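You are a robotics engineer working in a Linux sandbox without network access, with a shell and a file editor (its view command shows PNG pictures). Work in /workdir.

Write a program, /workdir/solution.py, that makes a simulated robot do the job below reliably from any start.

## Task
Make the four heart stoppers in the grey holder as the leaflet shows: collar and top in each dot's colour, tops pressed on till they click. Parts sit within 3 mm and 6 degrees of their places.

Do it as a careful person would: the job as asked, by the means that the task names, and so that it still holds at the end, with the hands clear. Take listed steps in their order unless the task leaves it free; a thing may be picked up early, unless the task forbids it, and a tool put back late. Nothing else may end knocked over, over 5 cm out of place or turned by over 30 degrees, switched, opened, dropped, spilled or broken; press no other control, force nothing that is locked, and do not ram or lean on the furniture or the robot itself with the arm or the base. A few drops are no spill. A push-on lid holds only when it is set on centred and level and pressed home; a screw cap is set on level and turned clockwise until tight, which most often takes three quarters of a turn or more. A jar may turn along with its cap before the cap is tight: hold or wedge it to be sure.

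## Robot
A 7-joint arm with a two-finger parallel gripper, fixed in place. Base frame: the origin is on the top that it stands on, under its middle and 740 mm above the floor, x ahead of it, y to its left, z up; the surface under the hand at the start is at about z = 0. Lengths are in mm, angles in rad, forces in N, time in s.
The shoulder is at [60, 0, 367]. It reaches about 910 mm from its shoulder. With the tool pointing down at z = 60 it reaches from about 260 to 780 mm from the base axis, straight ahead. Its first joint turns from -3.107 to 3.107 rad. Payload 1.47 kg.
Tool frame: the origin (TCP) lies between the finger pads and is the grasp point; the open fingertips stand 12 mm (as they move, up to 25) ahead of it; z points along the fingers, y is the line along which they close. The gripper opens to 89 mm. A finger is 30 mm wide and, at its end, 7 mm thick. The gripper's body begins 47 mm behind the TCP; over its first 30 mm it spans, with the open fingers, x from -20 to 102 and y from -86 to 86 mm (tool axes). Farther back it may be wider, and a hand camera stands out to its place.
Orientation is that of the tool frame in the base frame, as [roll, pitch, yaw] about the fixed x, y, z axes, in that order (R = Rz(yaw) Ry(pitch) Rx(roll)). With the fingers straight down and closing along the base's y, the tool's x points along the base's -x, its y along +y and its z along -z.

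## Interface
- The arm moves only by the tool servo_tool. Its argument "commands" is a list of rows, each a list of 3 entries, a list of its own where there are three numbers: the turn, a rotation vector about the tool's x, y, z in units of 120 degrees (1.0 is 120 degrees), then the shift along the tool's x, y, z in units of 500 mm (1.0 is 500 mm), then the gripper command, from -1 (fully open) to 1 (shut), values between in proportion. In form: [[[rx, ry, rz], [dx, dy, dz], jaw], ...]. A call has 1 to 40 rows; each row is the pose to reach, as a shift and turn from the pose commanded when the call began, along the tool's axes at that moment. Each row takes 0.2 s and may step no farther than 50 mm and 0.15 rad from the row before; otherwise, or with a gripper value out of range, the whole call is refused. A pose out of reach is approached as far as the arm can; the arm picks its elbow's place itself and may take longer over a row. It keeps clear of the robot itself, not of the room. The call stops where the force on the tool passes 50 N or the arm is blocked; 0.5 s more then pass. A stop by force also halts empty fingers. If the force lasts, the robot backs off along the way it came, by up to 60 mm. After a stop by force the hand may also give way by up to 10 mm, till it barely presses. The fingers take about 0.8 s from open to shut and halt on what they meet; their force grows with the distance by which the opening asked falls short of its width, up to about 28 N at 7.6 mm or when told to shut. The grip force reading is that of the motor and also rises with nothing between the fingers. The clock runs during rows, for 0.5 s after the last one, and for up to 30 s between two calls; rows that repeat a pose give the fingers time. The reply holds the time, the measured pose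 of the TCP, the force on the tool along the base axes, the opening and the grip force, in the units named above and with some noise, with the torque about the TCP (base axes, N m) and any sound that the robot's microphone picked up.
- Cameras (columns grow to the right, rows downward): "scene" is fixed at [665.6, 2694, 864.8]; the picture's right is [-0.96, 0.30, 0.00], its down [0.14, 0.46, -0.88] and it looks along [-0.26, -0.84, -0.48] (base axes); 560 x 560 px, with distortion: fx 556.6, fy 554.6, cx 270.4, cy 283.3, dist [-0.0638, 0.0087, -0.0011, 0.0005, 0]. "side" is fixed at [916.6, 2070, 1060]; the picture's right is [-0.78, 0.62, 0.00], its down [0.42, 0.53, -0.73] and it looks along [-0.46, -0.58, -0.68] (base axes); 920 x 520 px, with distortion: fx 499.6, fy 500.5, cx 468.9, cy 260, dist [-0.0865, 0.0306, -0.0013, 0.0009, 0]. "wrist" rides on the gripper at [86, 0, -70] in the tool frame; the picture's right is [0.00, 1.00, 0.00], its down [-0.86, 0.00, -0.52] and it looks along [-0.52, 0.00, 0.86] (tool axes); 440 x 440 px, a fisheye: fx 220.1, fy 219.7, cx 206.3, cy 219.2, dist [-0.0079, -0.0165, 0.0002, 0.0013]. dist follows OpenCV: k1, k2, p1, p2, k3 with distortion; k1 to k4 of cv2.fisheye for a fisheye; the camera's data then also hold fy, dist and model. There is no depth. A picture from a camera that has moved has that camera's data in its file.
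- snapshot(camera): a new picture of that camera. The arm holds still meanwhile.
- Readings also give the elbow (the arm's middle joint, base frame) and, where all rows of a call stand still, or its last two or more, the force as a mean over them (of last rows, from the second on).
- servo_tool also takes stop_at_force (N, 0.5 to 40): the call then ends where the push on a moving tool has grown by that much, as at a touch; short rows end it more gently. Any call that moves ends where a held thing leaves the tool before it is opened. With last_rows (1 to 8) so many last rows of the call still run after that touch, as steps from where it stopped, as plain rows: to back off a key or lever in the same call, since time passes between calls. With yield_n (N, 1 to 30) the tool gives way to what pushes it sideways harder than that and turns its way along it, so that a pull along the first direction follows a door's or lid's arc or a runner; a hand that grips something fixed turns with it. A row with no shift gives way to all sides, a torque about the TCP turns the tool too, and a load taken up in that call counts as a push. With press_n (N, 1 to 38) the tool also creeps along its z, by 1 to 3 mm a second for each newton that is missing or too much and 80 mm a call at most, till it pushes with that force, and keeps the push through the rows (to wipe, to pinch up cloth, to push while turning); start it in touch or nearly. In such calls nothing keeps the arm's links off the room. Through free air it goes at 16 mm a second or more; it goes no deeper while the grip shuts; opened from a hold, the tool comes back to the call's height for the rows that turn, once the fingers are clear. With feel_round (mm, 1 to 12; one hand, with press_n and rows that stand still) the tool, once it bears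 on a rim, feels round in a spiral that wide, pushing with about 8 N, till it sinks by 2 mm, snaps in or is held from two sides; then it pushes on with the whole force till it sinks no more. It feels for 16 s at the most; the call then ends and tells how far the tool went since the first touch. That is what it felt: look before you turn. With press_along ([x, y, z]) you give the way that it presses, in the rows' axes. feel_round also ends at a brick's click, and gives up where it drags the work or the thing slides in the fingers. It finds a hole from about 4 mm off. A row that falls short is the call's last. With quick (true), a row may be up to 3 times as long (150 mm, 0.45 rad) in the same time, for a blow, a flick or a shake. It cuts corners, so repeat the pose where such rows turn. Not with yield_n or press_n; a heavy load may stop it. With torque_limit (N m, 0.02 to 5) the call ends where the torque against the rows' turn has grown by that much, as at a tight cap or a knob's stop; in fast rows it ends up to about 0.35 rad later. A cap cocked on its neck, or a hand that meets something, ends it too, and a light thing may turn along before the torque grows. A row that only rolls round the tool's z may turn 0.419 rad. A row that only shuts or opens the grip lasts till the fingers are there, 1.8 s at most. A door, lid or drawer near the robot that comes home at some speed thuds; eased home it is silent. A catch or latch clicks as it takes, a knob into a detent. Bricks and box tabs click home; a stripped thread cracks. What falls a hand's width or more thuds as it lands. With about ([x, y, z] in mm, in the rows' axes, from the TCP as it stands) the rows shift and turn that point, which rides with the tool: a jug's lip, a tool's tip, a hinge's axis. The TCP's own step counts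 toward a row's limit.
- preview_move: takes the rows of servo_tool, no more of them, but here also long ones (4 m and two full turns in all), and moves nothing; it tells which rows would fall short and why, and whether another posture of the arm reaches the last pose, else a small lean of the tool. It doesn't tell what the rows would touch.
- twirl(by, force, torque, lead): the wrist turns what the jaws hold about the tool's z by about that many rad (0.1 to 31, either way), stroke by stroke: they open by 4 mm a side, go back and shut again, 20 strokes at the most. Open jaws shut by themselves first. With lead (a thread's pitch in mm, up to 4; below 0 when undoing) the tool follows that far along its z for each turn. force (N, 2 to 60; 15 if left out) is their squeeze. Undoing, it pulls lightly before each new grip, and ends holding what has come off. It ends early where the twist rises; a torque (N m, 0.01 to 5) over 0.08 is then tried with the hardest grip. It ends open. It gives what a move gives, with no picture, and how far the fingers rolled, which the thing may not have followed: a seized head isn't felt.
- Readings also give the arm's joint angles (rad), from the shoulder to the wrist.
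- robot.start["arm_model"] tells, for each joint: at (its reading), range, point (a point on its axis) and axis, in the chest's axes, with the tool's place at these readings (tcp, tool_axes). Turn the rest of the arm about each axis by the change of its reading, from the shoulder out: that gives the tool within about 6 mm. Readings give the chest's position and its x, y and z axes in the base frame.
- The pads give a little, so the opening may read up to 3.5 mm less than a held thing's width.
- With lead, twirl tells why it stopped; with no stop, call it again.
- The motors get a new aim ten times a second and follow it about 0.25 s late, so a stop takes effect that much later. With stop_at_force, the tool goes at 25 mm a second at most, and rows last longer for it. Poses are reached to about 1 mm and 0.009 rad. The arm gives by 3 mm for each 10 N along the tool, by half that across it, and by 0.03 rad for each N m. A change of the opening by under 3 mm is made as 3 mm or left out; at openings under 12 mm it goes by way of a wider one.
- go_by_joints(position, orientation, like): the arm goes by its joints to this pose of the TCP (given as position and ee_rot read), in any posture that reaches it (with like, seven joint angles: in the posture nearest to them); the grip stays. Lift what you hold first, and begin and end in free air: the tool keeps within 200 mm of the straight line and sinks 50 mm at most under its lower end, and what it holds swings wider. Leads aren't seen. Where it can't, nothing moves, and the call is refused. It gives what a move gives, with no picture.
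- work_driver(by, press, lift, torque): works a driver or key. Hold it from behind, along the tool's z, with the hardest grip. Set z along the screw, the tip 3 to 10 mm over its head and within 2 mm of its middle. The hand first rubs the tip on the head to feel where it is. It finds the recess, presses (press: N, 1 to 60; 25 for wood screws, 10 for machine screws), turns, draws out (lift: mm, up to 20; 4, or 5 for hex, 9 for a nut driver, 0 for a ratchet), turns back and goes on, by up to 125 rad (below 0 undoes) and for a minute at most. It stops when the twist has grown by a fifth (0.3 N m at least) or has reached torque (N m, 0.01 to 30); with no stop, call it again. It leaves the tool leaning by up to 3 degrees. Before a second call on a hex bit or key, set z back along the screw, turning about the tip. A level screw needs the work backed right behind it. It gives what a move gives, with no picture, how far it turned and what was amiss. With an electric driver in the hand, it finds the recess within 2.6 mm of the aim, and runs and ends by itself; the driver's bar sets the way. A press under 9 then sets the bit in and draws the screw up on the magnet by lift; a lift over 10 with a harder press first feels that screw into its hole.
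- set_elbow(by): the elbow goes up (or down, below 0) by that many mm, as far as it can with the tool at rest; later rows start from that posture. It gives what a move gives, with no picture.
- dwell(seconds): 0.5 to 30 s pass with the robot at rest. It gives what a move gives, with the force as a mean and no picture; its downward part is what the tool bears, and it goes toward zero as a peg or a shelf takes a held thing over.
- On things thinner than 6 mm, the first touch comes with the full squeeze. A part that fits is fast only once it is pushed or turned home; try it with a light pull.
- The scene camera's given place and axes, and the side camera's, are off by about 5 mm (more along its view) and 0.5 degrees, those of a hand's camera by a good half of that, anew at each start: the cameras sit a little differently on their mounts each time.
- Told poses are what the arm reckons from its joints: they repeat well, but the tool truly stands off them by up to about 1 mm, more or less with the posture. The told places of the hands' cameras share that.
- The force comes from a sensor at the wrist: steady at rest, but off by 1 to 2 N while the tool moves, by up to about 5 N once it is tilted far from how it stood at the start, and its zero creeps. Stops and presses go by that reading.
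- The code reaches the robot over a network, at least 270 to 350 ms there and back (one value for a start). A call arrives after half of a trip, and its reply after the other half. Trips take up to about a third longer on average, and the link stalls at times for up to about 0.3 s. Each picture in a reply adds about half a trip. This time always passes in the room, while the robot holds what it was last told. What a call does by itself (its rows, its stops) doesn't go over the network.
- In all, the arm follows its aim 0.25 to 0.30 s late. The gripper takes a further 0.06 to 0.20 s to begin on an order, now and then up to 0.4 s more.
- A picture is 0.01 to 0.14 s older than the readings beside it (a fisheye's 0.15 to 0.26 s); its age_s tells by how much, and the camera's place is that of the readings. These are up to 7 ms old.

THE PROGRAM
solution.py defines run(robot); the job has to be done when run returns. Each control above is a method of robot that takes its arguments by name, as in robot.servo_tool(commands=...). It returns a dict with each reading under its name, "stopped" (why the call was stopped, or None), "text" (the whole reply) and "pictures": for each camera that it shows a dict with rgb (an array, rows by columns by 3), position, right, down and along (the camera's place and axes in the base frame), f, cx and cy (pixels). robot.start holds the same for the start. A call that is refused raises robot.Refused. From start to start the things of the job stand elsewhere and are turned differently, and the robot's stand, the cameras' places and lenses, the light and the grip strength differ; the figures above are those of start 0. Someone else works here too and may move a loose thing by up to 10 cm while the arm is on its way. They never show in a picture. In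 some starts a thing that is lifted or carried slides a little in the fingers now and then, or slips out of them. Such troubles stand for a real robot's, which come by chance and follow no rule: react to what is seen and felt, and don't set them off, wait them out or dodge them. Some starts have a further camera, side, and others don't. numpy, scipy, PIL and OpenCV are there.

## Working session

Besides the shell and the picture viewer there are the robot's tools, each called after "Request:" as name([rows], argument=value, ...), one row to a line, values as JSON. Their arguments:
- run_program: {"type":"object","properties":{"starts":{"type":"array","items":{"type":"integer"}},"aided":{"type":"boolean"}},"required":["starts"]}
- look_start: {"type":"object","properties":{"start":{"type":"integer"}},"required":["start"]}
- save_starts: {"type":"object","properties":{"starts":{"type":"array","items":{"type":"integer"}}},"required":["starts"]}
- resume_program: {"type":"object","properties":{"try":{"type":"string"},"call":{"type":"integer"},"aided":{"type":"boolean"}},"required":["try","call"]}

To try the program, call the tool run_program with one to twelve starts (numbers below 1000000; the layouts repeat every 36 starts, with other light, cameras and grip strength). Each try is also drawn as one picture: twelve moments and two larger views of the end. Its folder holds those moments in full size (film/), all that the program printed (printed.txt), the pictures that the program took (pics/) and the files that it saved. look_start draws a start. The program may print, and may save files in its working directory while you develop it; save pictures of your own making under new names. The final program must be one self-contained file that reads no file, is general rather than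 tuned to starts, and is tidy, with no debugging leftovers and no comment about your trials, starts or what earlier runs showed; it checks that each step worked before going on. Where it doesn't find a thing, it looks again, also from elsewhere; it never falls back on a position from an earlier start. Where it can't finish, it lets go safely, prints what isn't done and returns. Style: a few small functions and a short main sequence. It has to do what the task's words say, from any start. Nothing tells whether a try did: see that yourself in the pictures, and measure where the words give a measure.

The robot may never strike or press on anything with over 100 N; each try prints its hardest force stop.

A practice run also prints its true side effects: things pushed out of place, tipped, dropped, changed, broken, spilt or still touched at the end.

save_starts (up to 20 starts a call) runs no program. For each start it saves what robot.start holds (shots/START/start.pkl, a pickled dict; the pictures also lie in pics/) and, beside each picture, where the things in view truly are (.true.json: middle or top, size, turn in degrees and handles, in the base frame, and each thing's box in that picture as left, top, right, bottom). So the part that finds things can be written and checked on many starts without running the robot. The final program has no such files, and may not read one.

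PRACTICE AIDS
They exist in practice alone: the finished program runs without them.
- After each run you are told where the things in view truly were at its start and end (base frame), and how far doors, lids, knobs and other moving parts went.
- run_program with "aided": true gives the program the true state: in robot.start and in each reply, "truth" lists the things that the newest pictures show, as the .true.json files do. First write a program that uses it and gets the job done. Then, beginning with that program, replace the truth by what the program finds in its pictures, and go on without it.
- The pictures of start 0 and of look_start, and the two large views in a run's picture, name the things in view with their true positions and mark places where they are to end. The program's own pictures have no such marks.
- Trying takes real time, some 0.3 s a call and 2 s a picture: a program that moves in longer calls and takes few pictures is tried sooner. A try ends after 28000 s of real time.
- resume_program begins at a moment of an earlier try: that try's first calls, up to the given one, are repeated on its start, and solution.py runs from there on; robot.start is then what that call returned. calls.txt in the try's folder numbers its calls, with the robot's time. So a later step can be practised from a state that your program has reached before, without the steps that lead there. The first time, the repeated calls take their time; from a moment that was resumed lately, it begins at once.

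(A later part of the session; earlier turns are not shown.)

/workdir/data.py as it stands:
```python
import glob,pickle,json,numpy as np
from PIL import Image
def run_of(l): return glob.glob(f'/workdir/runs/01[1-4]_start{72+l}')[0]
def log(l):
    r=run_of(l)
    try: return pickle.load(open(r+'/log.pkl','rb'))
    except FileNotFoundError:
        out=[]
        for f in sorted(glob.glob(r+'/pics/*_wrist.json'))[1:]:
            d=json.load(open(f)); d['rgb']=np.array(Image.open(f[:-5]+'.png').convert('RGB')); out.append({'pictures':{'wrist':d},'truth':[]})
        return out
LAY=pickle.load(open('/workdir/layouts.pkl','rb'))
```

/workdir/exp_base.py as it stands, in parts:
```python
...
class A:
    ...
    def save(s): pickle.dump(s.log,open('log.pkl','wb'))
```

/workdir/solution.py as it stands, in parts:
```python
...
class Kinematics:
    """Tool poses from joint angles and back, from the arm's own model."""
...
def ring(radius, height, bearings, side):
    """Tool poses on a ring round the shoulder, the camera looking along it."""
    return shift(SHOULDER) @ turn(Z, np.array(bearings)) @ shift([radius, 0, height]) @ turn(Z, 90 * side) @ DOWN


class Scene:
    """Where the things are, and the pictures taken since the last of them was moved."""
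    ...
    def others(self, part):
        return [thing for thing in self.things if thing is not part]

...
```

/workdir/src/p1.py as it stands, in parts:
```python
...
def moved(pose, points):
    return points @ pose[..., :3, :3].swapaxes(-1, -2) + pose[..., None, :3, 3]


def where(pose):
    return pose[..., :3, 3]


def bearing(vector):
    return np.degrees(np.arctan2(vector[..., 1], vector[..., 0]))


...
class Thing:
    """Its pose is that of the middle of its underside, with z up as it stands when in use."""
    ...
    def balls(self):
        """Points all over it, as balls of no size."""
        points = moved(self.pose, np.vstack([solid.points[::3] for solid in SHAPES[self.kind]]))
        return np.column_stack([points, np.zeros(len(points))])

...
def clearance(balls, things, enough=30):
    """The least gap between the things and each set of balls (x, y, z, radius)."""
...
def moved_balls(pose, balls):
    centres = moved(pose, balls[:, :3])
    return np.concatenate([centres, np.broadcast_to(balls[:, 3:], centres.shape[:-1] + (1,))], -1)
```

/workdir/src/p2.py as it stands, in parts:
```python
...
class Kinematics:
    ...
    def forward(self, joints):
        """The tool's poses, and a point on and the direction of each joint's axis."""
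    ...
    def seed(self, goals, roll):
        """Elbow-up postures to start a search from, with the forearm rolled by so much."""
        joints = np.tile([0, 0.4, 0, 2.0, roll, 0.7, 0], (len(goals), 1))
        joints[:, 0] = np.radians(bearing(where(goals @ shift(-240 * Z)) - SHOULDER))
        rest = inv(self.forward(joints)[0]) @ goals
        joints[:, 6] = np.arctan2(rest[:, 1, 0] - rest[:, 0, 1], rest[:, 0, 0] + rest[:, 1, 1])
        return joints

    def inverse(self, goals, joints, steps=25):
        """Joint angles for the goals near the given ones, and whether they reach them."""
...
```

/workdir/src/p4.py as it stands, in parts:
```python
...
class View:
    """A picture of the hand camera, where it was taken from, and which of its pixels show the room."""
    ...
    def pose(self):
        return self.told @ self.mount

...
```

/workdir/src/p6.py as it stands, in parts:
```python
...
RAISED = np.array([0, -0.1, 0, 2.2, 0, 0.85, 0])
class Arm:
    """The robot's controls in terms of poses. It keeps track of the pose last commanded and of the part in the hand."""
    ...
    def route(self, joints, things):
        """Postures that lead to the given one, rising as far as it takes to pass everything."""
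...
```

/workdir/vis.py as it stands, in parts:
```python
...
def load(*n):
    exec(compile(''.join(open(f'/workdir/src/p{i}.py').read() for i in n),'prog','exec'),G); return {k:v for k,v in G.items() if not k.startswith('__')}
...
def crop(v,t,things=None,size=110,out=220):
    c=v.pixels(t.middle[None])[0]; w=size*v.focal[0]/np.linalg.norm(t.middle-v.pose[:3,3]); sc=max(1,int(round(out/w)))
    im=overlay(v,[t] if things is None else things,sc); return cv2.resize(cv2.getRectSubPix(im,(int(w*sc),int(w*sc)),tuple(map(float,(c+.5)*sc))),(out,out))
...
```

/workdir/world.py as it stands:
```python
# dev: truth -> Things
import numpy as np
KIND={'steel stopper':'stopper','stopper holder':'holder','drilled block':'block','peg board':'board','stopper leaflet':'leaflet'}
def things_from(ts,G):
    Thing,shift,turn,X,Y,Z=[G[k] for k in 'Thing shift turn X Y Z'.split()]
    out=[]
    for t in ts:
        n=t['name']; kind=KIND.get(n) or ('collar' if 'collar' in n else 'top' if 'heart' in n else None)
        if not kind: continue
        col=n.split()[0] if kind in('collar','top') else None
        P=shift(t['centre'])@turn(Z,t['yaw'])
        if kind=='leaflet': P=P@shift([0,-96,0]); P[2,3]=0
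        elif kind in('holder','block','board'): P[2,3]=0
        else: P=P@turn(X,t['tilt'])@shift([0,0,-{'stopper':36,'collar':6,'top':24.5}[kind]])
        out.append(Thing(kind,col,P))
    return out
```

View /workdir/v/m.png

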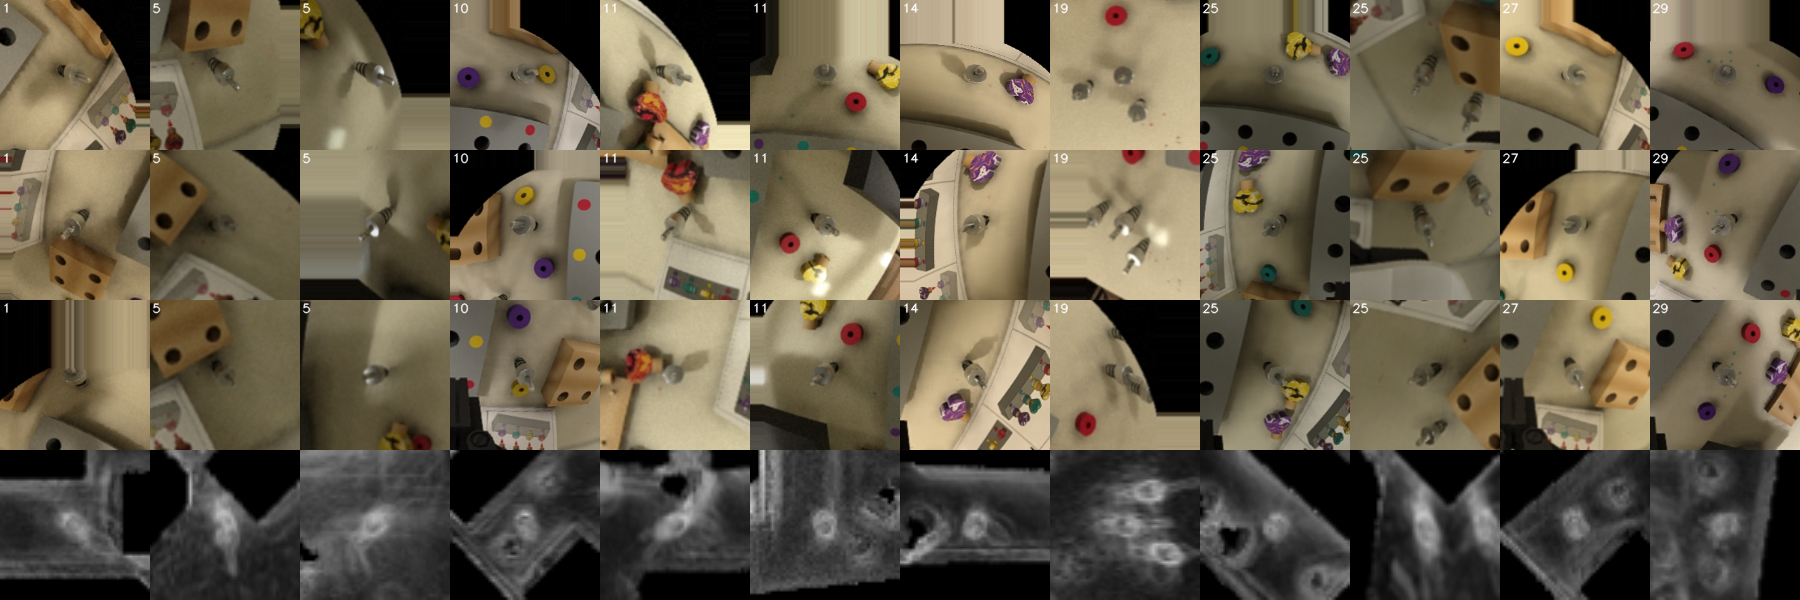

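```bash
cd /workdir; ls runs/017_start12/pics | grep png | tr '\n' ' '; ls runs/017_start12/film; ls runs/017_start14/pics | grep png | tr '\n' ' '; cat runs/017_start12/printed.txt; du -sh runs/017_start12; df -h /workdir | tail -1
```

```text
000_scene.png 000_side.png 000_wrist.png 003_wrist.png 006_wrist.png 008_wrist.png 011_wrist.png 013_wrist.png 015_wrist.png 018_wrist.png 020_wrist.png 022_wrist.png 025_wrist.png 031_wrist.png 033_wrist.png 036_wrist.png 038_wrist.png 042_wrist.png 045_wrist.png 047_wrist.png 049_wrist.png 054_wrist.png 057_wrist.png 062_wrist.png 065_wrist.png 067_wrist.png 073_wrist.png 077_wrist.png 079_wrist.png 084_wrist.png 088_wrist.png 090_wrist.png 096_wrist.png 100_wrist.png 102_wrist.png 107_wrist.png 110_wrist.png 113_wrist.png 119_wrist.png 123_wrist.png 125_wrist.png 130_wrist.png 132_wrist.png 134_wrist.png 140_wrist.png 142_wrist.png 145_wrist.png 149_wrist.png 151_wrist.png 156_wrist.png 159_wrist.png 165_wrist.png 168_wrist.png 172_wrist.png 177_wrist.png 179_wrist.png 183_wrist.png 189_wrist.png 195_wrist.png 198_wrist.png 200_wrist.png 204_wrist.png 206_wrist.png 210_wrist.png 216_wrist.png 221_wrist.png 228_wrist.png 230_wrist.png 233_wrist.png 235_wrist.png 240_wrist.png 242_wrist.png 247_wrist.png 254_wrist.png 256_wrist.png 263_wrist.png 265_wrist.png 269_wrist.png 275_wrist.png 280_wrist.png 286_wrist.png 288_wrist.png 293_wrist.png 295_wrist.png 299_wrist.png 308_wrist.png 313_wrist.png 319_wrist.png 321_wrist.png 326_wrist.png 328_wrist.png 330_wrist.png 335_wrist.png 338_wrist.png 341_wrist.png 345_wrist.png 347_wrist.png 349_wrist.png 354_wrist.png 358_wrist.png 361_wrist.png 364_wrist.png 366_wrist.png 368_wrist.png 370_wrist.png 372_wrist.png 374_wrist.png 376_wrist.png 378_wrist.png 380_wrist.png 382_wrist.png 384_wrist.png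 387_wrist.png 389_wrist.png 391_wrist.png 393_wrist.png 395_wrist.png 397_wrist.png 400_wrist.png 402_wrist.png 404_wrist.png 406_wrist.png 408_wrist.png 410_wrist.png 412_wrist.png 414_wrist.png 417_wrist.png 419_wrist.png 421_wrist.png 423_wrist.png 425_wrist.png 427_wrist.png 429_wrist.png 431_wrist.png 433_wrist.png 435_wrist.png 438_wrist.png 440_wrist.png 442_wrist.png 444_wrist.png 446_wrist.png 448_wrist.png 450_wrist.png 453_wrist.png 455_wrist.png 457_wrist.png 459_wrist.png 461_wrist.png 463_wrist.png 465_wrist.png 467_wrist.png 469_wrist.png 471_wrist.png 473_wrist.png 476_wrist.png 478_wrist.png 480_wrist.png 482_wrist.png 484_wrist.png 487_wrist.png 489_wrist.png 491_wrist.png 493_wrist.png 495_wrist.png 497_wrist.png 499_wrist.png 501_wrist.png 503_wrist.png 505_wrist.png 507_wrist.png 509_wrist.png 511_wrist.png 514_wrist.png 516_wrist.png 518_wrist.png 520_wrist.png 522_wrist.png 525_wrist.png 527_wrist.png 529_wrist.png 531_wrist.png 533_wrist.png 535_wrist.png 537_wrist.png 539_wrist.png 541_wrist.png 543_wrist.png 545_wrist.png 547_wrist.png 549_wrist.png 00_0s.png
01_26s.png
02_98s.png
03_133s.png
04_181s.png
05_231s.png
06_330s.png
07_422s.png
08_523s.png
09_662s.png
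10_908s.png
11_1044s.png
000_scene.png 000_side.png 000_wrist.png 003_wrist.png 006_wrist.png 008_wrist.png 011_wrist.png 013_wrist.png 015_wrist.png 018_wrist.png 020_wrist.png 022_wrist.png 025_wrist.png 032_wrist.png 035_wrist.png 037_wrist.png 040_wrist.png 044_wrist.png 046_wrist.png 048_wrist.png 052_wrist.png 055_wrist.png 060_wrist.png 063_wrist.png 065_wrist.png 072_wrist.png 077_wrist.png 079_wrist.png 085_wrist.png 088_wrist.png 090_wrist.png 097_wrist.png 101_wrist.png 103_wrist.png 108_wrist.png 110_wrist.png 113_wrist.png 119_wrist.png 122_wrist.png 125_wrist.png 130_wrist.png 132_wrist.png 134_wrist.png 140_wrist.png 142_wrist.png 144_wrist.png 149_wrist.png 151_wrist.png 156_wrist.png 161_wrist.png 167_wrist.png 170_wrist.png 173_wrist.png 176_wrist.png 179_wrist.png 183_wrist.png 188_wrist.png 194_wrist.png 197_wrist.png 199_wrist.png 203_wrist.png 205_wrist.png 209_wrist.png 215_wrist.png 220_wrist.png 226_wrist.png 228_wrist.png 233_wrist.png 235_wrist.png 240_wrist.png 242_wrist.png 244_wrist.png 246_wrist.png 248_wrist.png 250_wrist.png 252_wrist.png 255_wrist.png 257_wrist.png 259_wrist.png 262_wrist.png 264_wrist.png 266_wrist.png 268_wrist.png 270_wrist.png 272_wrist.png 275_wrist.png 277_wrist.png 279_wrist.png 281_wrist.png 283_wrist.png 285_wrist.png 287_wrist.png 289_wrist.png 291_wrist.png 293_wrist.png 296_wrist.png 299_wrist.png 301_wrist.png 303_wrist.png 305_wrist.png 307_wrist.png 309_wrist.png 311_wrist.png 313_wrist.png 315_wrist.png 318_wrist.png 320_wrist.png 322_wrist.png 324_wrist.png 326_wrist.png 328_wrist.png 330_wrist.png 332_wrist.png 335_wrist.png 337_wrist.png 339_wrist.png 342_wrist.png 344_wrist.png 346_wrist.png 348_wrist.png 350_wrist.png 352_wrist.png 354_wrist.png 356_wrist.png 358_wrist.png 360_wrist.png 362_wrist.png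 364_wrist.png 366_wrist.png 369_wrist.png 372_wrist.png 374_wrist.png 376_wrist.png 378_wrist.png 380_wrist.png 382_wrist.png 384_wrist.png 386_wrist.png 388_wrist.png 390_wrist.png 392_wrist.png 395_wrist.png 397_wrist.png 399_wrist.png 401_wrist.png 403_wrist.png 405_wrist.png 408_wrist.png 410_wrist.png 412_wrist.png 414_wrist.png 416_wrist.png 418_wrist.png 420_wrist.png 423_wrist.png 425_wrist.png Setback: the leaflet is no longer where it was
Setback: the holder and the leaflet are not both in sight
Setback: the holder and the leaflet are not both in sight
Setback: the holder and the leaflet are not both in sight
Setback: the holder and the leaflet are not both in sight
Setback: the holder and the leaflet are not both in sight
Not done: collars
real 628 wait 392 cpu 204 pics 187 clock 1043.4
54M	runs/017_start12
/dev/vda        252G  2.4G   79G   3% /
```

```bash
cd /workdir; cat > mont.py <<'E'
import sys,glob
from PIL import Image,ImageDraw
def mont(files,out,cols=3,scale=1.0,crop=None,labels=None):
    ims=[Image.open(f).convert('RGB') for f in files]
    if crop: ims=[i.crop(crop) for i in ims]
    w,h=[int(v*scale) for v in ims[0].size]
    M=Image.new('RGB',(w*cols,h*((len(ims)+cols-1)//cols)))
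    for k,(i,f) in enumerate(zip(ims,files)):
        i=i.resize((w,h),Image.BICUBIC); ImageDraw.Draw(i).text((3,3),(labels[k]+' ' if labels else '')+f.split('/')[-1][:24],fill=(0,255,255))
        M.paste(i,(w*(k%cols),h*(k//cols)))
    M.save(out)
if __name__=='__main__':
    d=sys.argv[1]; cols=int(sys.argv[2]); sc=float(sys.argv[3]); fs=sorted(glob.glob(d+'/pics/*_wrist.png'),key=lambda f:int(f.split('/')[-1].split('_')[0]))
    mont([fs[int(n)] for n in sys.argv[4:]],'/workdir/v/m.png',cols,sc,labels=['p'+n for n in sys.argv[4:]])
E
python - <<'E'
from mont import *
import glob
f=sorted(glob.glob('runs/017_start12/film/*'))
print(Image.open(f[0]).size)
g=sorted(glob.glob('runs/017_start14/film/*'))
mont([f[i] for i in (7,8,9,10)]+[g[i] for i in (7,8,9,10)],'v/m.png',4,1.8,(0,0,240,240))
E
```

```text
(640, 400)
```

View /workdir/v/m.png

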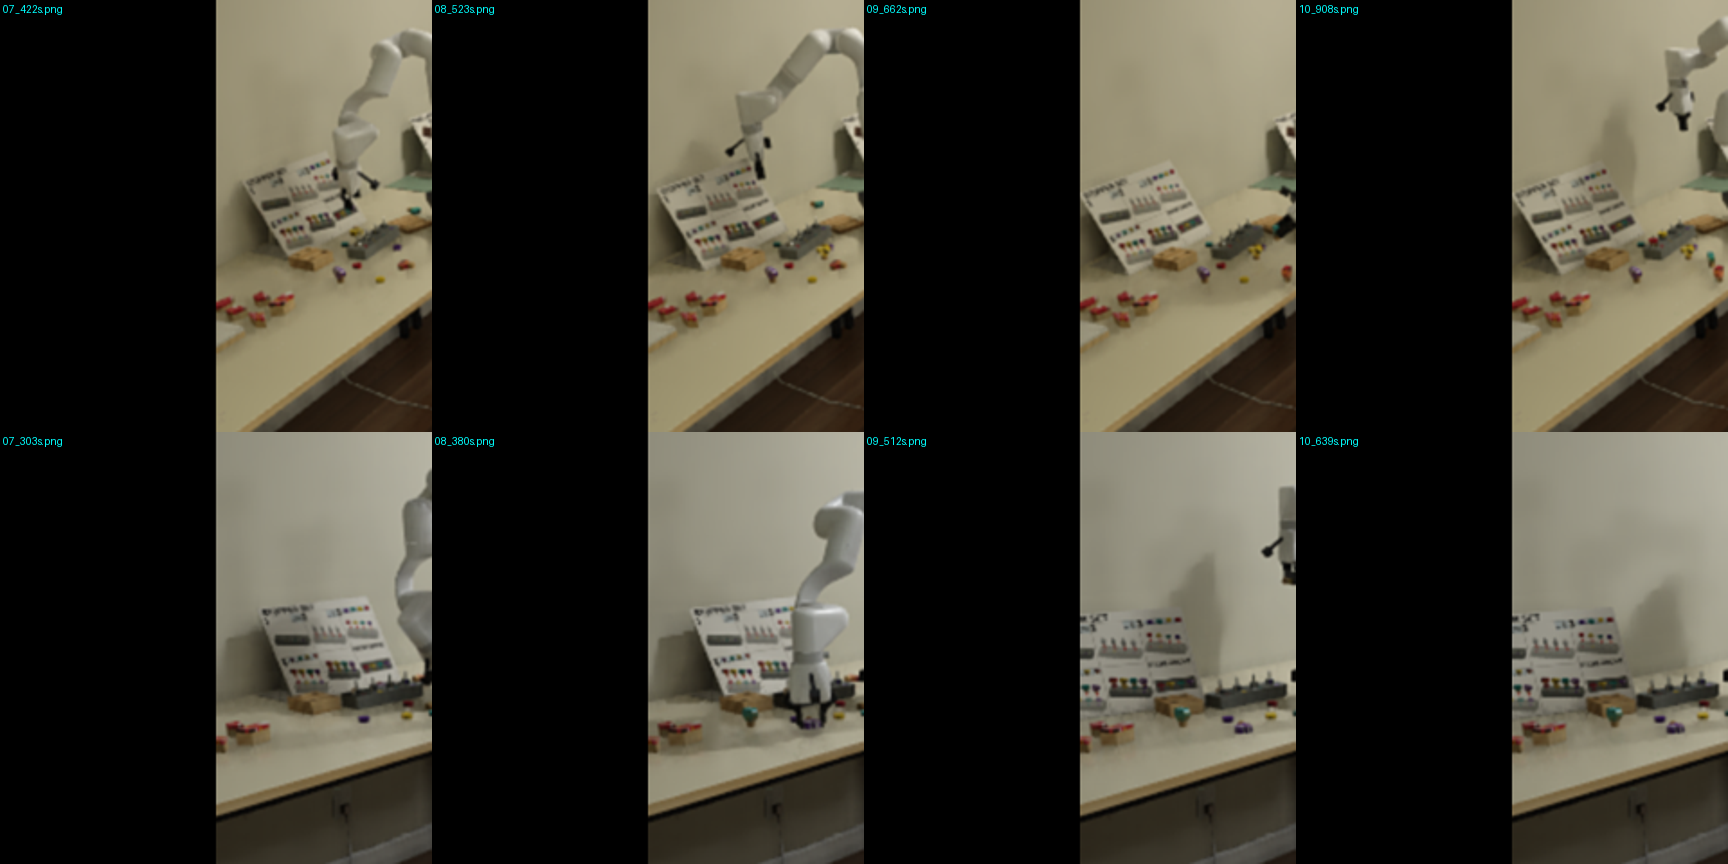

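```bash
cd /workdir; cat > rp.py <<'E'
# replay helper: scene at picture n of a run
import pickle,glob,json,numpy as np
from PIL import Image
import vis
globals().update(vis.load(1,2,3,4,5,6,7,8))
class FakeRobot:
    def __init__(s,start): s.start=start
def pics(run): return sorted(glob.glob(run+'/pics/*_wrist.png'),key=lambda f:int(f.split('/')[-1].split('_')[0]))
def picture(run,n):
    f=pics(run)[n]; p=json.load(open(f[:-4]+'.json')); p=p.get('camera',p); p['rgb']=np.array(Image.open(f).convert('RGB')); return p
def metas(run): return {e['n']:e for e in pickle.load(open(run+'/meta.pkl','rb'))}
def view_at(run,n,M=None,mount=None):
    e=(M or metas(run))[n]; p=picture(run,n); v=View(p,e['tool'],e['gap'],e['mount'] if mount is None else mount); v.rgb=p['rgb']; return v
def scene_at(run,n,M=None):
    e=(M or metas(run))[n]; s=int(run.rstrip('/').split('start')[-1])%36
    arm=Arm(FakeRobot(pickle.load(open(f'shots/{s}/start.pkl','rb')))); arm.pose=arm.aim=e['tool']; arm.gap=e['gap']; arm.joints=e['joints']; arm.mount[:]=e['mount']
    sc=Scene(arm); sc.things=[Thing(*t) for t in e['things']]; sc.holder=next((t for t in sc.things if t.kind=='holder'),None)
    if e['load'] is not None: arm.load=sc.things[e['load']]
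    return sc
E
cat > t20.py <<'E'
from rp import *
run='runs/017_start12'; M=metas(run); sc=scene_at(run,70,M); a=sc.arm
print(M[70]['joints'],M[71]['joints'],where(M[71]['tool']))
P=a.route(M[71]['joints'],sc.things); print(P); print(where(a.model.forward(P)[0]))
P=np.vstack([a.joints,P]); path=np.vstack([np.linspace(x,y,6) for x,y in zip(P,P[1:])])
T=a.model.forward(path)[0]
print(np.column_stack([where(T),clearance(moved_balls(T,a.balls()),sc.things,200)]))
print([ (str(t),t.pose[:3,3],bearing(t.pose[:3,0])) for t in sc.things if t.kind=='leaflet'])
E
python t20.py; cat runs/017_start12/pics/216_wrist.json | head -30
```

```text
[-0.89  0.28 -0.04  2.32 -0.14  0.83 -0.32] [ 0.96  0.19 -0.    2.39 -0.    0.56 -0.09] [308.4 352.4 150. ]
[[-0.89  0.09 -0.02  2.26 -0.07  0.84 -0.32]
 [-0.27  0.07 -0.01  2.27 -0.05  0.79 -0.24]
 [ 0.34  0.06 -0.01  2.28 -0.02  0.75 -0.17]
 [ 0.96  0.04 -0.    2.3  -0.    0.71 -0.09]
 [ 0.96  0.19 -0.    2.39 -0.    0.56 -0.09]]
[[ 322.62 -354.13  218.7 ]
 [ 488.98 -132.77  224.16]
 [ 492.34  148.54  230.21]
 [ 326.5   381.15  236.81]
 [ 307.79  353.04  150.1 ]]
[[ 268.82 -315.72  123.42   21.94]
 [ 280.59 -324.84  140.92   18.28]
 [ 291.89 -333.27  159.24    6.63]
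 [ 302.68 -340.98  178.34   -3.9 ]
 [ 312.93 -347.95  198.18  -13.28]
 [ 322.62 -354.13  218.7   -21.47]
 [ 322.62 -354.13  218.7   -21.47]
 [ 366.38 -319.31  219.75  -22.63]
 [ 405.51 -279.11  220.82  -15.84]
 [ 439.35 -234.15  221.91   -3.68]
 [ 467.34 -185.11  223.03  -18.87]
 [ 488.98 -132.77  224.16    0.38]
 [ 488.98 -132.77  224.16    0.38]
 [ 503.9   -77.94  225.33   25.81]
 [ 511.8   -21.49  226.51   57.06]
 [ 512.52   35.68  227.72   93.66]
 [ 506.02   92.66  228.95  135.06]
 [ 492.34  148.54  230.21  129.71]
 [ 492.34  148.54  230.21  129.71]
 [ 471.68  202.42  231.48  130.94]
 [ 444.31  253.42  232.78  133.54]
 [ 410.64  300.72  234.1   153.98]
 [ 371.17  343.53  235.44  174.3 ]
 [ 326.5   381.15  236.81  183.01]
 [ 326.5   381.15  236.81  183.01]
 [ 323.62  376.74  218.8   165.33]
 [ 320.29  371.72  201.1   147.48]
 [ 316.54  366.08  183.72  129.51]
 [ 312.37  359.85  166.72  112.11]
 [ 307.79  353.04  150.1    95.68]]
[('leaflet', array([520.96, -16.83,   0.  ]), np.float64(-136.3033581483533))]
{"position": [315.2, 302.3, 238.0], "right": [-0.866, -0.4998, 0.017], "down": [-0.4085, 0.6874, -0.6004], "along": [0.2883, -0.5269, -0.7995], "f": 220.1, "cx": 206.3, "cy": 219.2, "fy": 219.7, "dist": [-0.0079, -0.0165, 0.0002, 0.0013], "model": "fisheye", "age_s": 0.184}
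```

```bash
cd /workdir; grep REFUSED runs/017_start15/log.txt; cat > t20.py <<'E'
from rp import *
run='runs/017_start15'; M=metas(run); sc=scene_at(run,54,M); a=sc.arm
import re
like=np.array(eval(re.search(r"'like': (\[.*?\])",open(run+'/log.txt').read()).group(1)))
print(M[54]['joints'],like)
P=a.route(like,sc.others(a.load)); print(P); print(where(a.model.forward(P)[0]))
P=np.vstack([a.joints,P]); path=np.vstack([np.linspace(x,y,6) for x,y in zip(P,P[1:])])
T=a.model.forward(path)[0]
print(np.column_stack([where(T),clearance(moved_balls(T,a.balls()),sc.others(a.load),200)]))
for r,h in ((360,330),(330,380),(300,400),(360,420)):
    p=ring(r,h,[0],1); j,ok=a.model.inverse(p,a.model.seed(p,0)); print(r,h,j,ok,a.model.forward(j)[1][0,3])
print(where(a.model.forward(RAISED[None])[0]), a.model.low,a.model.high)
E
python t20.py
```

```text
[379s p54] REFUSED go_by_joints it found no way there; nothing moved {'position': [103.20406203244829, 557.2045459758131, 145.03890525169845], 'orientation': [-3.098480822618261, -1.2092521857436946, -0.10841862539626246], 'like': [1.946383670699016, 0.943424759959562, -0.08847906881851827, 1.4914623047640527, -1.001594230220376, 1.4849114436311392, 2.4818946591323563]}
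[ 0.5   0.28  0.21  2.36 -0.47  0.59 -1.05] [ 1.95  0.94 -0.09  1.49 -1.    1.48  2.48]
[[ 0.5   0.22  0.18  2.34 -0.4   0.63 -1.05]
 [ 1.22  0.51  0.05  1.97 -0.62  1.01  0.72]
 [ 1.95  0.79 -0.08  1.6  -0.85  1.39  2.48]
 [ 1.95  0.94 -0.09  1.49 -1.    1.48  2.48]]
[[417.72 255.25 151.36]
 [289.89 425.88 137.04]
 [ 72.99 540.46 160.96]
 [103.2  557.2  145.04]]
[[396.95 260.11 122.94  58.13]
 [401.35 259.16 128.52  64.33]
 [405.63 258.19 134.16  70.73]
 [409.78 257.22 139.84  77.44]
 [413.81 256.24 145.58  83.54]
 [417.72 255.25 151.36  85.97]
 [417.72 255.25 151.36  85.97]
 [397.92 293.4  146.85  68.76]
 [375.2  329.38 142.9   54.66]
 [349.67 363.36 139.78  31.51]
 [321.31 395.5  137.74  28.66]
 [289.89 425.88 137.04  31.09]
 [289.89 425.88 137.04  31.09]
 [255.07 454.4  137.95  56.23]
 [216.4  480.8  140.66  83.03]
 [173.41 504.53 145.34  92.37]
 [125.68 524.78 152.1  100.39]
 [ 72.99 540.46 160.96 115.61]
 [ 72.99 540.46 160.96 115.61]
 [ 79.48 543.82 157.48 114.2 ]
 [ 85.77 547.18 154.16 113.03]
 [ 91.83 550.53 150.98 112.07]
 [ 97.65 553.88 147.94 111.31]
 [103.2  557.2  145.04 110.74]]
360 330 [[-0.03 -0.37  0.03  2.4   0.01  1.11  1.56]] [ True] [  2.56   3.36 659.27]
330 380 [[-0.05 -0.51  0.04  2.36  0.02  1.29  1.55]] [ True] [-36.54   6.6  648.74]
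300 400 [[-0.06 -0.62  0.05  2.38  0.03  1.38  1.54]] [ True] [-66.99  10.14 636.27]
360 420 [[-0.04 -0.4   0.03  2.17  0.01  1.38  1.56]] [ True] [ -7.12   4.2  657.19]
[[539.32  -0.15 330.11]] [-2.95 -1.92 -2.95  0.05 -2.95 -1.56 -2.95] [2.95 1.96 2.95 3.06 2.95 3.01 2.95]
```

```bash
cd /workdir; awk '$2>370 && $2<400' runs/017_start15/calls.txt; python - <<'E'
from rp import *
M=metas('runs/017_start15'); print(M[55]['joints'],where(M[55]['tool']))
E
cat exp_kin.py | head -60
```

```text
155 370.8 s servo_tool
156 374.0 s servo_tool
157 374.3 s snapshot
158 376.0 s go_by_joints
159 379.0 s go_by_joints
160 381.8 s go_by_joints
161 384.1 s go_by_joints
162 384.4 s snapshot
163 386.6 s go_by_joints
164 386.9 s snapshot
165 388.9 s go_by_joints
166 389.1 s snapshot
167 391.8 s go_by_joints
168 392.1 s snapshot
169 394.0 s go_by_joints
170 394.3 s snapshot
171 396.4 s go_by_joints
172 396.7 s snapshot
[ 1.06 -0.37 -0.02  2.4  -0.01  1.11 -1.56] [243.1 309.8 329.5]
def frame(R=np.eye(3), p=(0, 0, 0)):
    R, p = np.asarray(R, float), np.asarray(p, float)
    T = np.zeros(np.broadcast_shapes(R.shape[:-2], p.shape[:-1]) + (4, 4))
    T[..., :3, :3], T[..., :3, 3], T[..., 3, 3] = R, p, 1
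    return T
class Kin:
    def __init__(s, start):
        m = start['arm_model']
        chest = frame(np.array(start['chest axes']).T, start['chest position'])
        s.zero = np.array(m['at']); s.low, s.high = (np.array(m['range']) + [0.12, -0.12]).T
        s.axes = np.array(m['axis']) @ chest[:3, :3].T
        s.axes /= np.linalg.norm(s.axes,axis=1,keepdims=True)
        s.points = np.array(m['point']) @ chest[:3, :3].T + chest[:3, 3]
        s.tool = chest @ frame(Rot.from_matrix(np.array(m['tool_axes']).T).as_matrix(), m['tcp'])
    def forward(s, q):
        T, points, axes = frame(p=np.zeros((len(q), 3))), [], []
        for i in range(7):
            points.append(T[:, :3, :3] @ s.points[i] + T[:, :3, 3]); axes.append(T[:, :3, :3] @ s.axes[i])
            R = Rot.from_rotvec(np.outer(q[:, i] - s.zero[i], s.axes[i])).as_matrix()
            T = T @ frame(R, s.points[i] - R @ s.points[i])
        return T @ s.tool, np.stack(points, 1), np.stack(axes, 1)
    def inverse(s, goals, seed=None, steps=40):
        if seed is None:
            wrist = goals[:, :3, 3] - 240 * goals[:, :3, 2] - s.points[0]
            q = np.tile([0, .4, 0, 2., 0, .6, 0], (len(goals), 1)); q[:, 0] = np.arctan2(wrist[:, 1], wrist[:, 0])
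            T = s.forward(q)[0]; D = T[:, :3, :3].transpose(0, 2, 1) @ goals[:, :3, :3]
            q[:, 6] = np.arctan2(D[:, 1, 0] - D[:, 0, 1], D[:, 0, 0] + D[:, 1, 1])
        else: q = np.array(np.broadcast_to(seed, (len(goals), 7)))
        for k in range(steps):
            T, points, axes = s.forward(q)
            e = np.hstack([(goals - T)[:, :3, 3] / 250, Rot.from_matrix(goals[:, :3, :3] @ T[:, :3, :3].transpose(0, 2, 1)).as_rotvec()])
            J = np.concatenate([np.cross(axes, T[:, None, :3, 3] - points) / 250, axes], 2)
            pull = -q * [0, 0, .3, 0, .02, 0, .02] * (k < steps - 10)
            rest = e - np.einsum('nji,nj->ni', J, pull)
            dq = pull + (J @ np.linalg.solve(J.transpose(0, 2, 1) @ J + 1e-3 * np.eye(6), rest[..., None]))[..., 0]
            q = np.clip(q + dq / np.maximum(1, 2 * abs(dq).max(1, keepdims=True)), s.low, s.high)
        return q, np.linalg.norm(e, axis=1) < 0.005
def gj(a,p,R):
    K=Kin(a.r.start); q,ok=K.inverse(frame(R,p)[None]); print('ik',q,ok)
    a.last=a.r.go_by_joints(position=list(map(float,p)),orientation=list(Rot.from_matrix(R).as_euler('xyz')),like=list(q[0])); a.say('gj')
def rx(a): return Rot.from_euler('x',a,degrees=True).as_matrix()
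```

```bash
cd /workdir; awk '$2>425 && $2<440' runs/017_start15/calls.txt; python mont.py runs/017_start15 5 0.7 54 55 58 60 62 64 66 68 69 70; python - <<'E'
from rp import *
M=metas('runs/017_start15')
for n in range(54,73):
    e=M[n]; o=[o for o in e['truth'] if o['name']=='red heart top']
    if o: print(n,e['gap'],moved(inv(e['tool']),np.array([o[0]['centre']]))[0],o[0]['tilt'],e['joints'])
E
```

```text
192 426.8 s go_by_joints
193 427.1 s snapshot
194 431.6 s go_by_joints
195 434.8 s go_by_joints
196 436.2 s servo_tool
197 438.7 s go_by_joints
198 439.0 s snapshot
54 48.1 [-8.36 -1.13 18.51] 93 [ 0.5   0.28  0.21  2.36 -0.47  0.59 -1.05]
55 48.1 [-7.93  0.22 18.48] 82 [ 1.06 -0.37 -0.02  2.4  -0.01  1.11 -1.56]
56 48.1 [-7.48 -0.35 18.61] 82 [ 1.57 -0.38 -0.04  2.4  -0.02  1.11 -1.55]
57 48.1 [-8.49 -0.18 18.88] 82 [ 1.1  -0.37 -0.01  2.4  -0.01  1.11 -1.57]
58 48.1 [-8.32  0.21 19.6 ] 82 [ 0.69 -0.37 -0.03  2.4  -0.01  1.12 -1.56]
59 48.1 [-7.97  0.18 18.98] 82 [ 0.26 -0.37 -0.04  2.4  -0.01  1.11 -1.56]
60 48.1 [-8.72 -0.21 17.62] 82 [-0.17 -0.37 -0.04  2.4  -0.02  1.11 -1.55]
61 48.1 [-8.1   0.27 19.12] 82 [-0.26 -0.37  0.04  2.4   0.02  1.11  1.55]
62 47.5 [-7.95 -0.26 18.78] 82 [-1.95 -0.38 -0.01  2.4  -0.01  1.11  1.58]
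63 47.5 [-8.26 -0.21 18.52] 82 [-1.53 -0.37  0.    2.4   0.    1.11  1.56]
64 47.5 [-7.33 -0.36 18.5 ] 82 [-1.1  -0.37  0.01  2.4   0.01  1.11  1.57]
65 47.5 [-7.41 -0.56 18.1 ] 82 [-0.68 -0.38  0.02  2.4   0.01  1.11  1.57]
66 47.5 [-7.22  0.1  18.91] 82 [-0.25 -0.38  0.03  2.41  0.02  1.11  1.56]
67 47.5 [-8.14 -0.04 18.72] 82 [ 0.16 -0.38  0.05  2.4   0.02  1.11  1.55]
68 47.5 [-8.02 -0.21 18.9 ] 82 [ 0.61 -0.37  0.04  2.4   0.02  1.11  1.56]
69 47.5 [-8.59 -0.37 18.58] 82 [ 1.01 -0.37  0.07  2.4   0.03  1.11  1.55]
70 47.5 [-7.48  0.61 18.9 ] 82 [ 1.44 -0.37  0.08  2.4   0.03  1.11  1.54]
71 0.0 [ 126.09 -133.41  320.31] 93 [ 1.11 -0.37 -0.02  2.4  -0.01  1.11 -1.56]
72 0.0 [ 208.89 -208.11  321.17] 93 [ 0.68 -0.37 -0.03  2.4  -0.01  1.11 -1.56]
```

View /workdir/v/m.png

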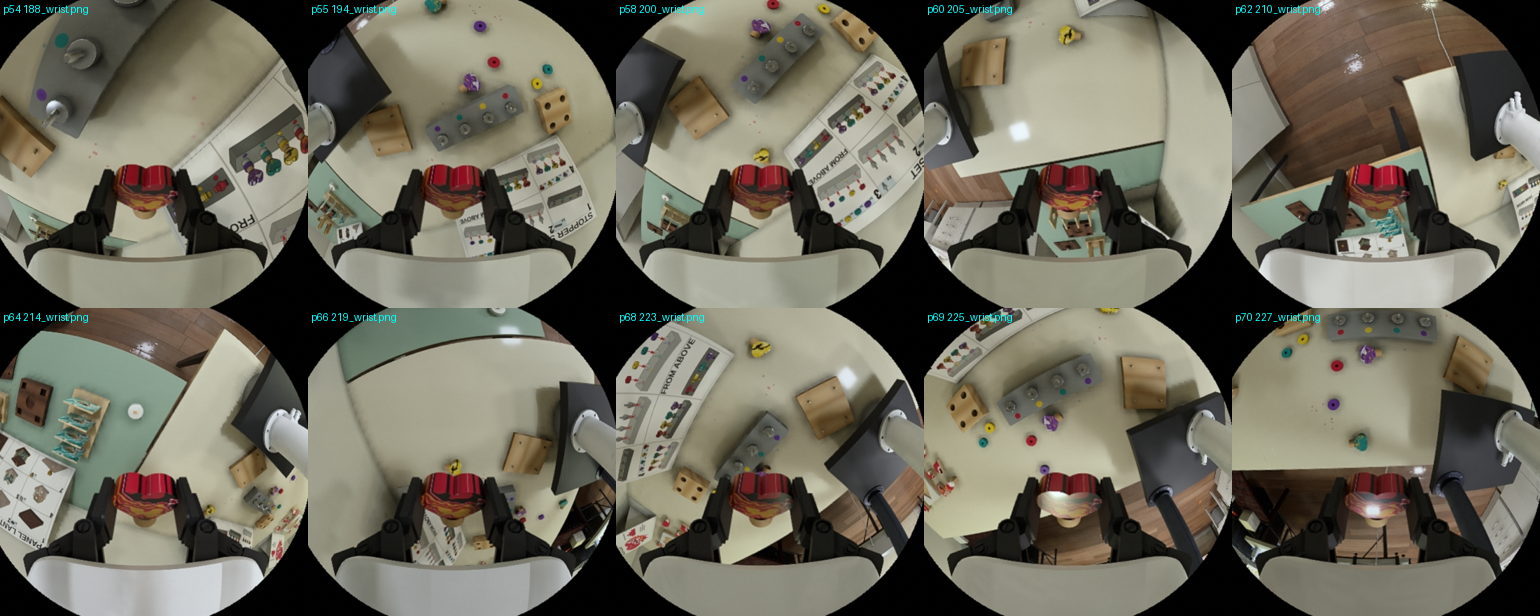

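```bash
cd /workdir; cat src/p[1-6].py > solution.py; cat >> solution.py <<'E'

def run(robot):
    np.set_printoptions(precision=2, suppress=True)
    import pickle
    print(robot.start["joint angles"], robot.start["position"], robot.start["ee_rot"], "arm_model" in robot.start)
    like=[1.946383670699016, 0.943424759959562, -0.08847906881851827, 1.4914623047640527, -1.001594230220376, 1.4849114436311392, 2.4818946591323563]
    def go(p, o, like):
        try:
            r = robot.go_by_joints(position=list(p), orientation=list(o), like=list(like)); print("ok", r["joint angles"], r["position"], r["clock"]); return r
        except robot.Refused as e: print("refused", e)
    P, O = [103.2, 557.2, 145.04], [-3.098480822618261, -1.2092521857436946, -0.10841862539626246]
    go(P, O, like)
    K = Kinematics(robot.start) if "arm_model" in robot.start else None
    if K:
        j = np.array(robot.start["joint angles"])
        for s in (0.25, 0.5, 0.75, 0.9, 1):
            q = j + s * (np.array(like) - j); T = K.forward(q[None])[0][0]; print(s, q, where(T))
            go(where(T).tolist(), Rotation.from_matrix(T[:3, :3]).as_euler("xyz").tolist(), q.tolist())
E
```

```text
(no output)
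```

Request:
resume_program(try="runs/017_start15", call=159, aided=true)

```text
start 15: the program ran to its end; ended at 385 s after 6 calls; force stops 0; side effects: stopper top red is still touched; picture: runs/018_start15/film.png
truly, at the start (base frame, mm): stopper holder middle [302.0, 338.0, 20.0], turned -92.0 degrees; steel stopper middle [530.0, 605.0, 36.0], turned -170.0 degrees; red collar middle [201.0, 452.0, 6.0], turned 137.0 degrees; steel stopper middle [384.0, 459.0, 36.0], turned -138.0 degrees; yellow collar middle [300.0, 540.0, 6.0], turned -123.0 degrees; steel stopper middle [367.0, 691.0, 36.0], turned -128.0 degrees; teal collar middle [275.0, 594.0, 6.0], turned 172.0 degrees; steel stopper middle [152.0, 527.0, 36.0], turned 110.0 degrees; purple collar middle [99.0, 471.0, 6.0], turned -117.0 degrees; red heart top middle [411.0, 236.0, 10.0], turned -147.0 degrees; yellow heart top middle [450.0, 91.0, 10.0], turned -107.0 degrees; teal heart top middle [224.0, 137.0, 26.0], turned -52.0 degrees; purple heart top middle [222.0, 367.0, 10.0], turned -172.0 degrees; stopper leaflet middle [582.0, 350.0, 133.0], turned -90.0 degrees; peg board middle [212.0, 101.0, 14.0], turned -110.0 degrees
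truly, at the end (base frame, mm): stopper holder middle [302.0, 338.0, 20.0], turned -92.0 degrees; steel stopper middle [304.0, 244.0, 42.0], turned 52.0 degrees; red collar middle [201.0, 452.0, 6.0], turned 137.0 degrees; steel stopper middle [307.0, 306.0, 42.0], turned -110.0 degrees; yellow collar middle [300.0, 540.0, 6.0], turned -123.0 degrees; steel stopper middle [310.0, 369.0, 42.0], turned -131.0 degrees; teal collar middle [275.0, 594.0, 6.0], turned 172.0 degrees; steel stopper middle [312.0, 430.0, 42.0], turned 93.0 degrees; purple collar middle [99.0, 471.0, 6.0], turned -117.0 degrees; red heart top middle [182.0, 524.0, 117.0], turned 88.0 degrees; yellow heart top middle [450.0, 91.0, 10.0], turned -107.0 degrees; teal heart top middle [-12.0, 416.0, 10.0], turned 3.0 degrees; purple heart top middle [222.0, 367.0, 10.0], turned -172.0 degrees; drilled block middle [393.0, 565.0, 19.0], turned -90.0 degrees; tall poured block middle [228.0, 875.0, 21.0], turned 10.0 degrees; medium poured block middle [324.0, 872.0, 16.0], turned -110.0 degrees
[1.211, 0.583, 0.058, 1.916, -0.71, 1.059, 0.726] [308.5, 420.9, 121.3] [2.517, 0.105, 0.995] True
refused it found no way there; nothing moved
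0.25 [ 1.39  0.67  0.02  1.81 -0.78  1.17  1.16] [270.86 458.94 120.65]
ok [1.405, 0.675, 0.01, 1.806, -0.777, 1.166, 1.164] [270.9, 458.7, 120.5] 380.9
0.5 [ 1.58  0.76 -0.02  1.7  -0.86  1.27  1.6 ] [225.19 495.88 124.32]
ok [1.573, 0.763, -0.009, 1.703, -0.86, 1.272, 1.606] [225.2, 496.5, 124.5] 382.4
0.75 [ 1.76  0.85 -0.05  1.6  -0.93  1.38  2.04] [169.79 529.66 132.47]
ok [1.772, 0.855, -0.063, 1.595, -0.923, 1.377, 2.04] [170.0, 529.9, 132.3] 383.9
0.9 [ 1.87  0.91 -0.07  1.53 -0.97  1.44  2.31] [131.16 547.2  139.5 ]
refused it found no way there; nothing moved
1 [ 1.95  0.94 -0.09  1.49 -1.    1.48  2.48] [103.04 557.24 145.04]
refused it found no way there; nothing moved
```

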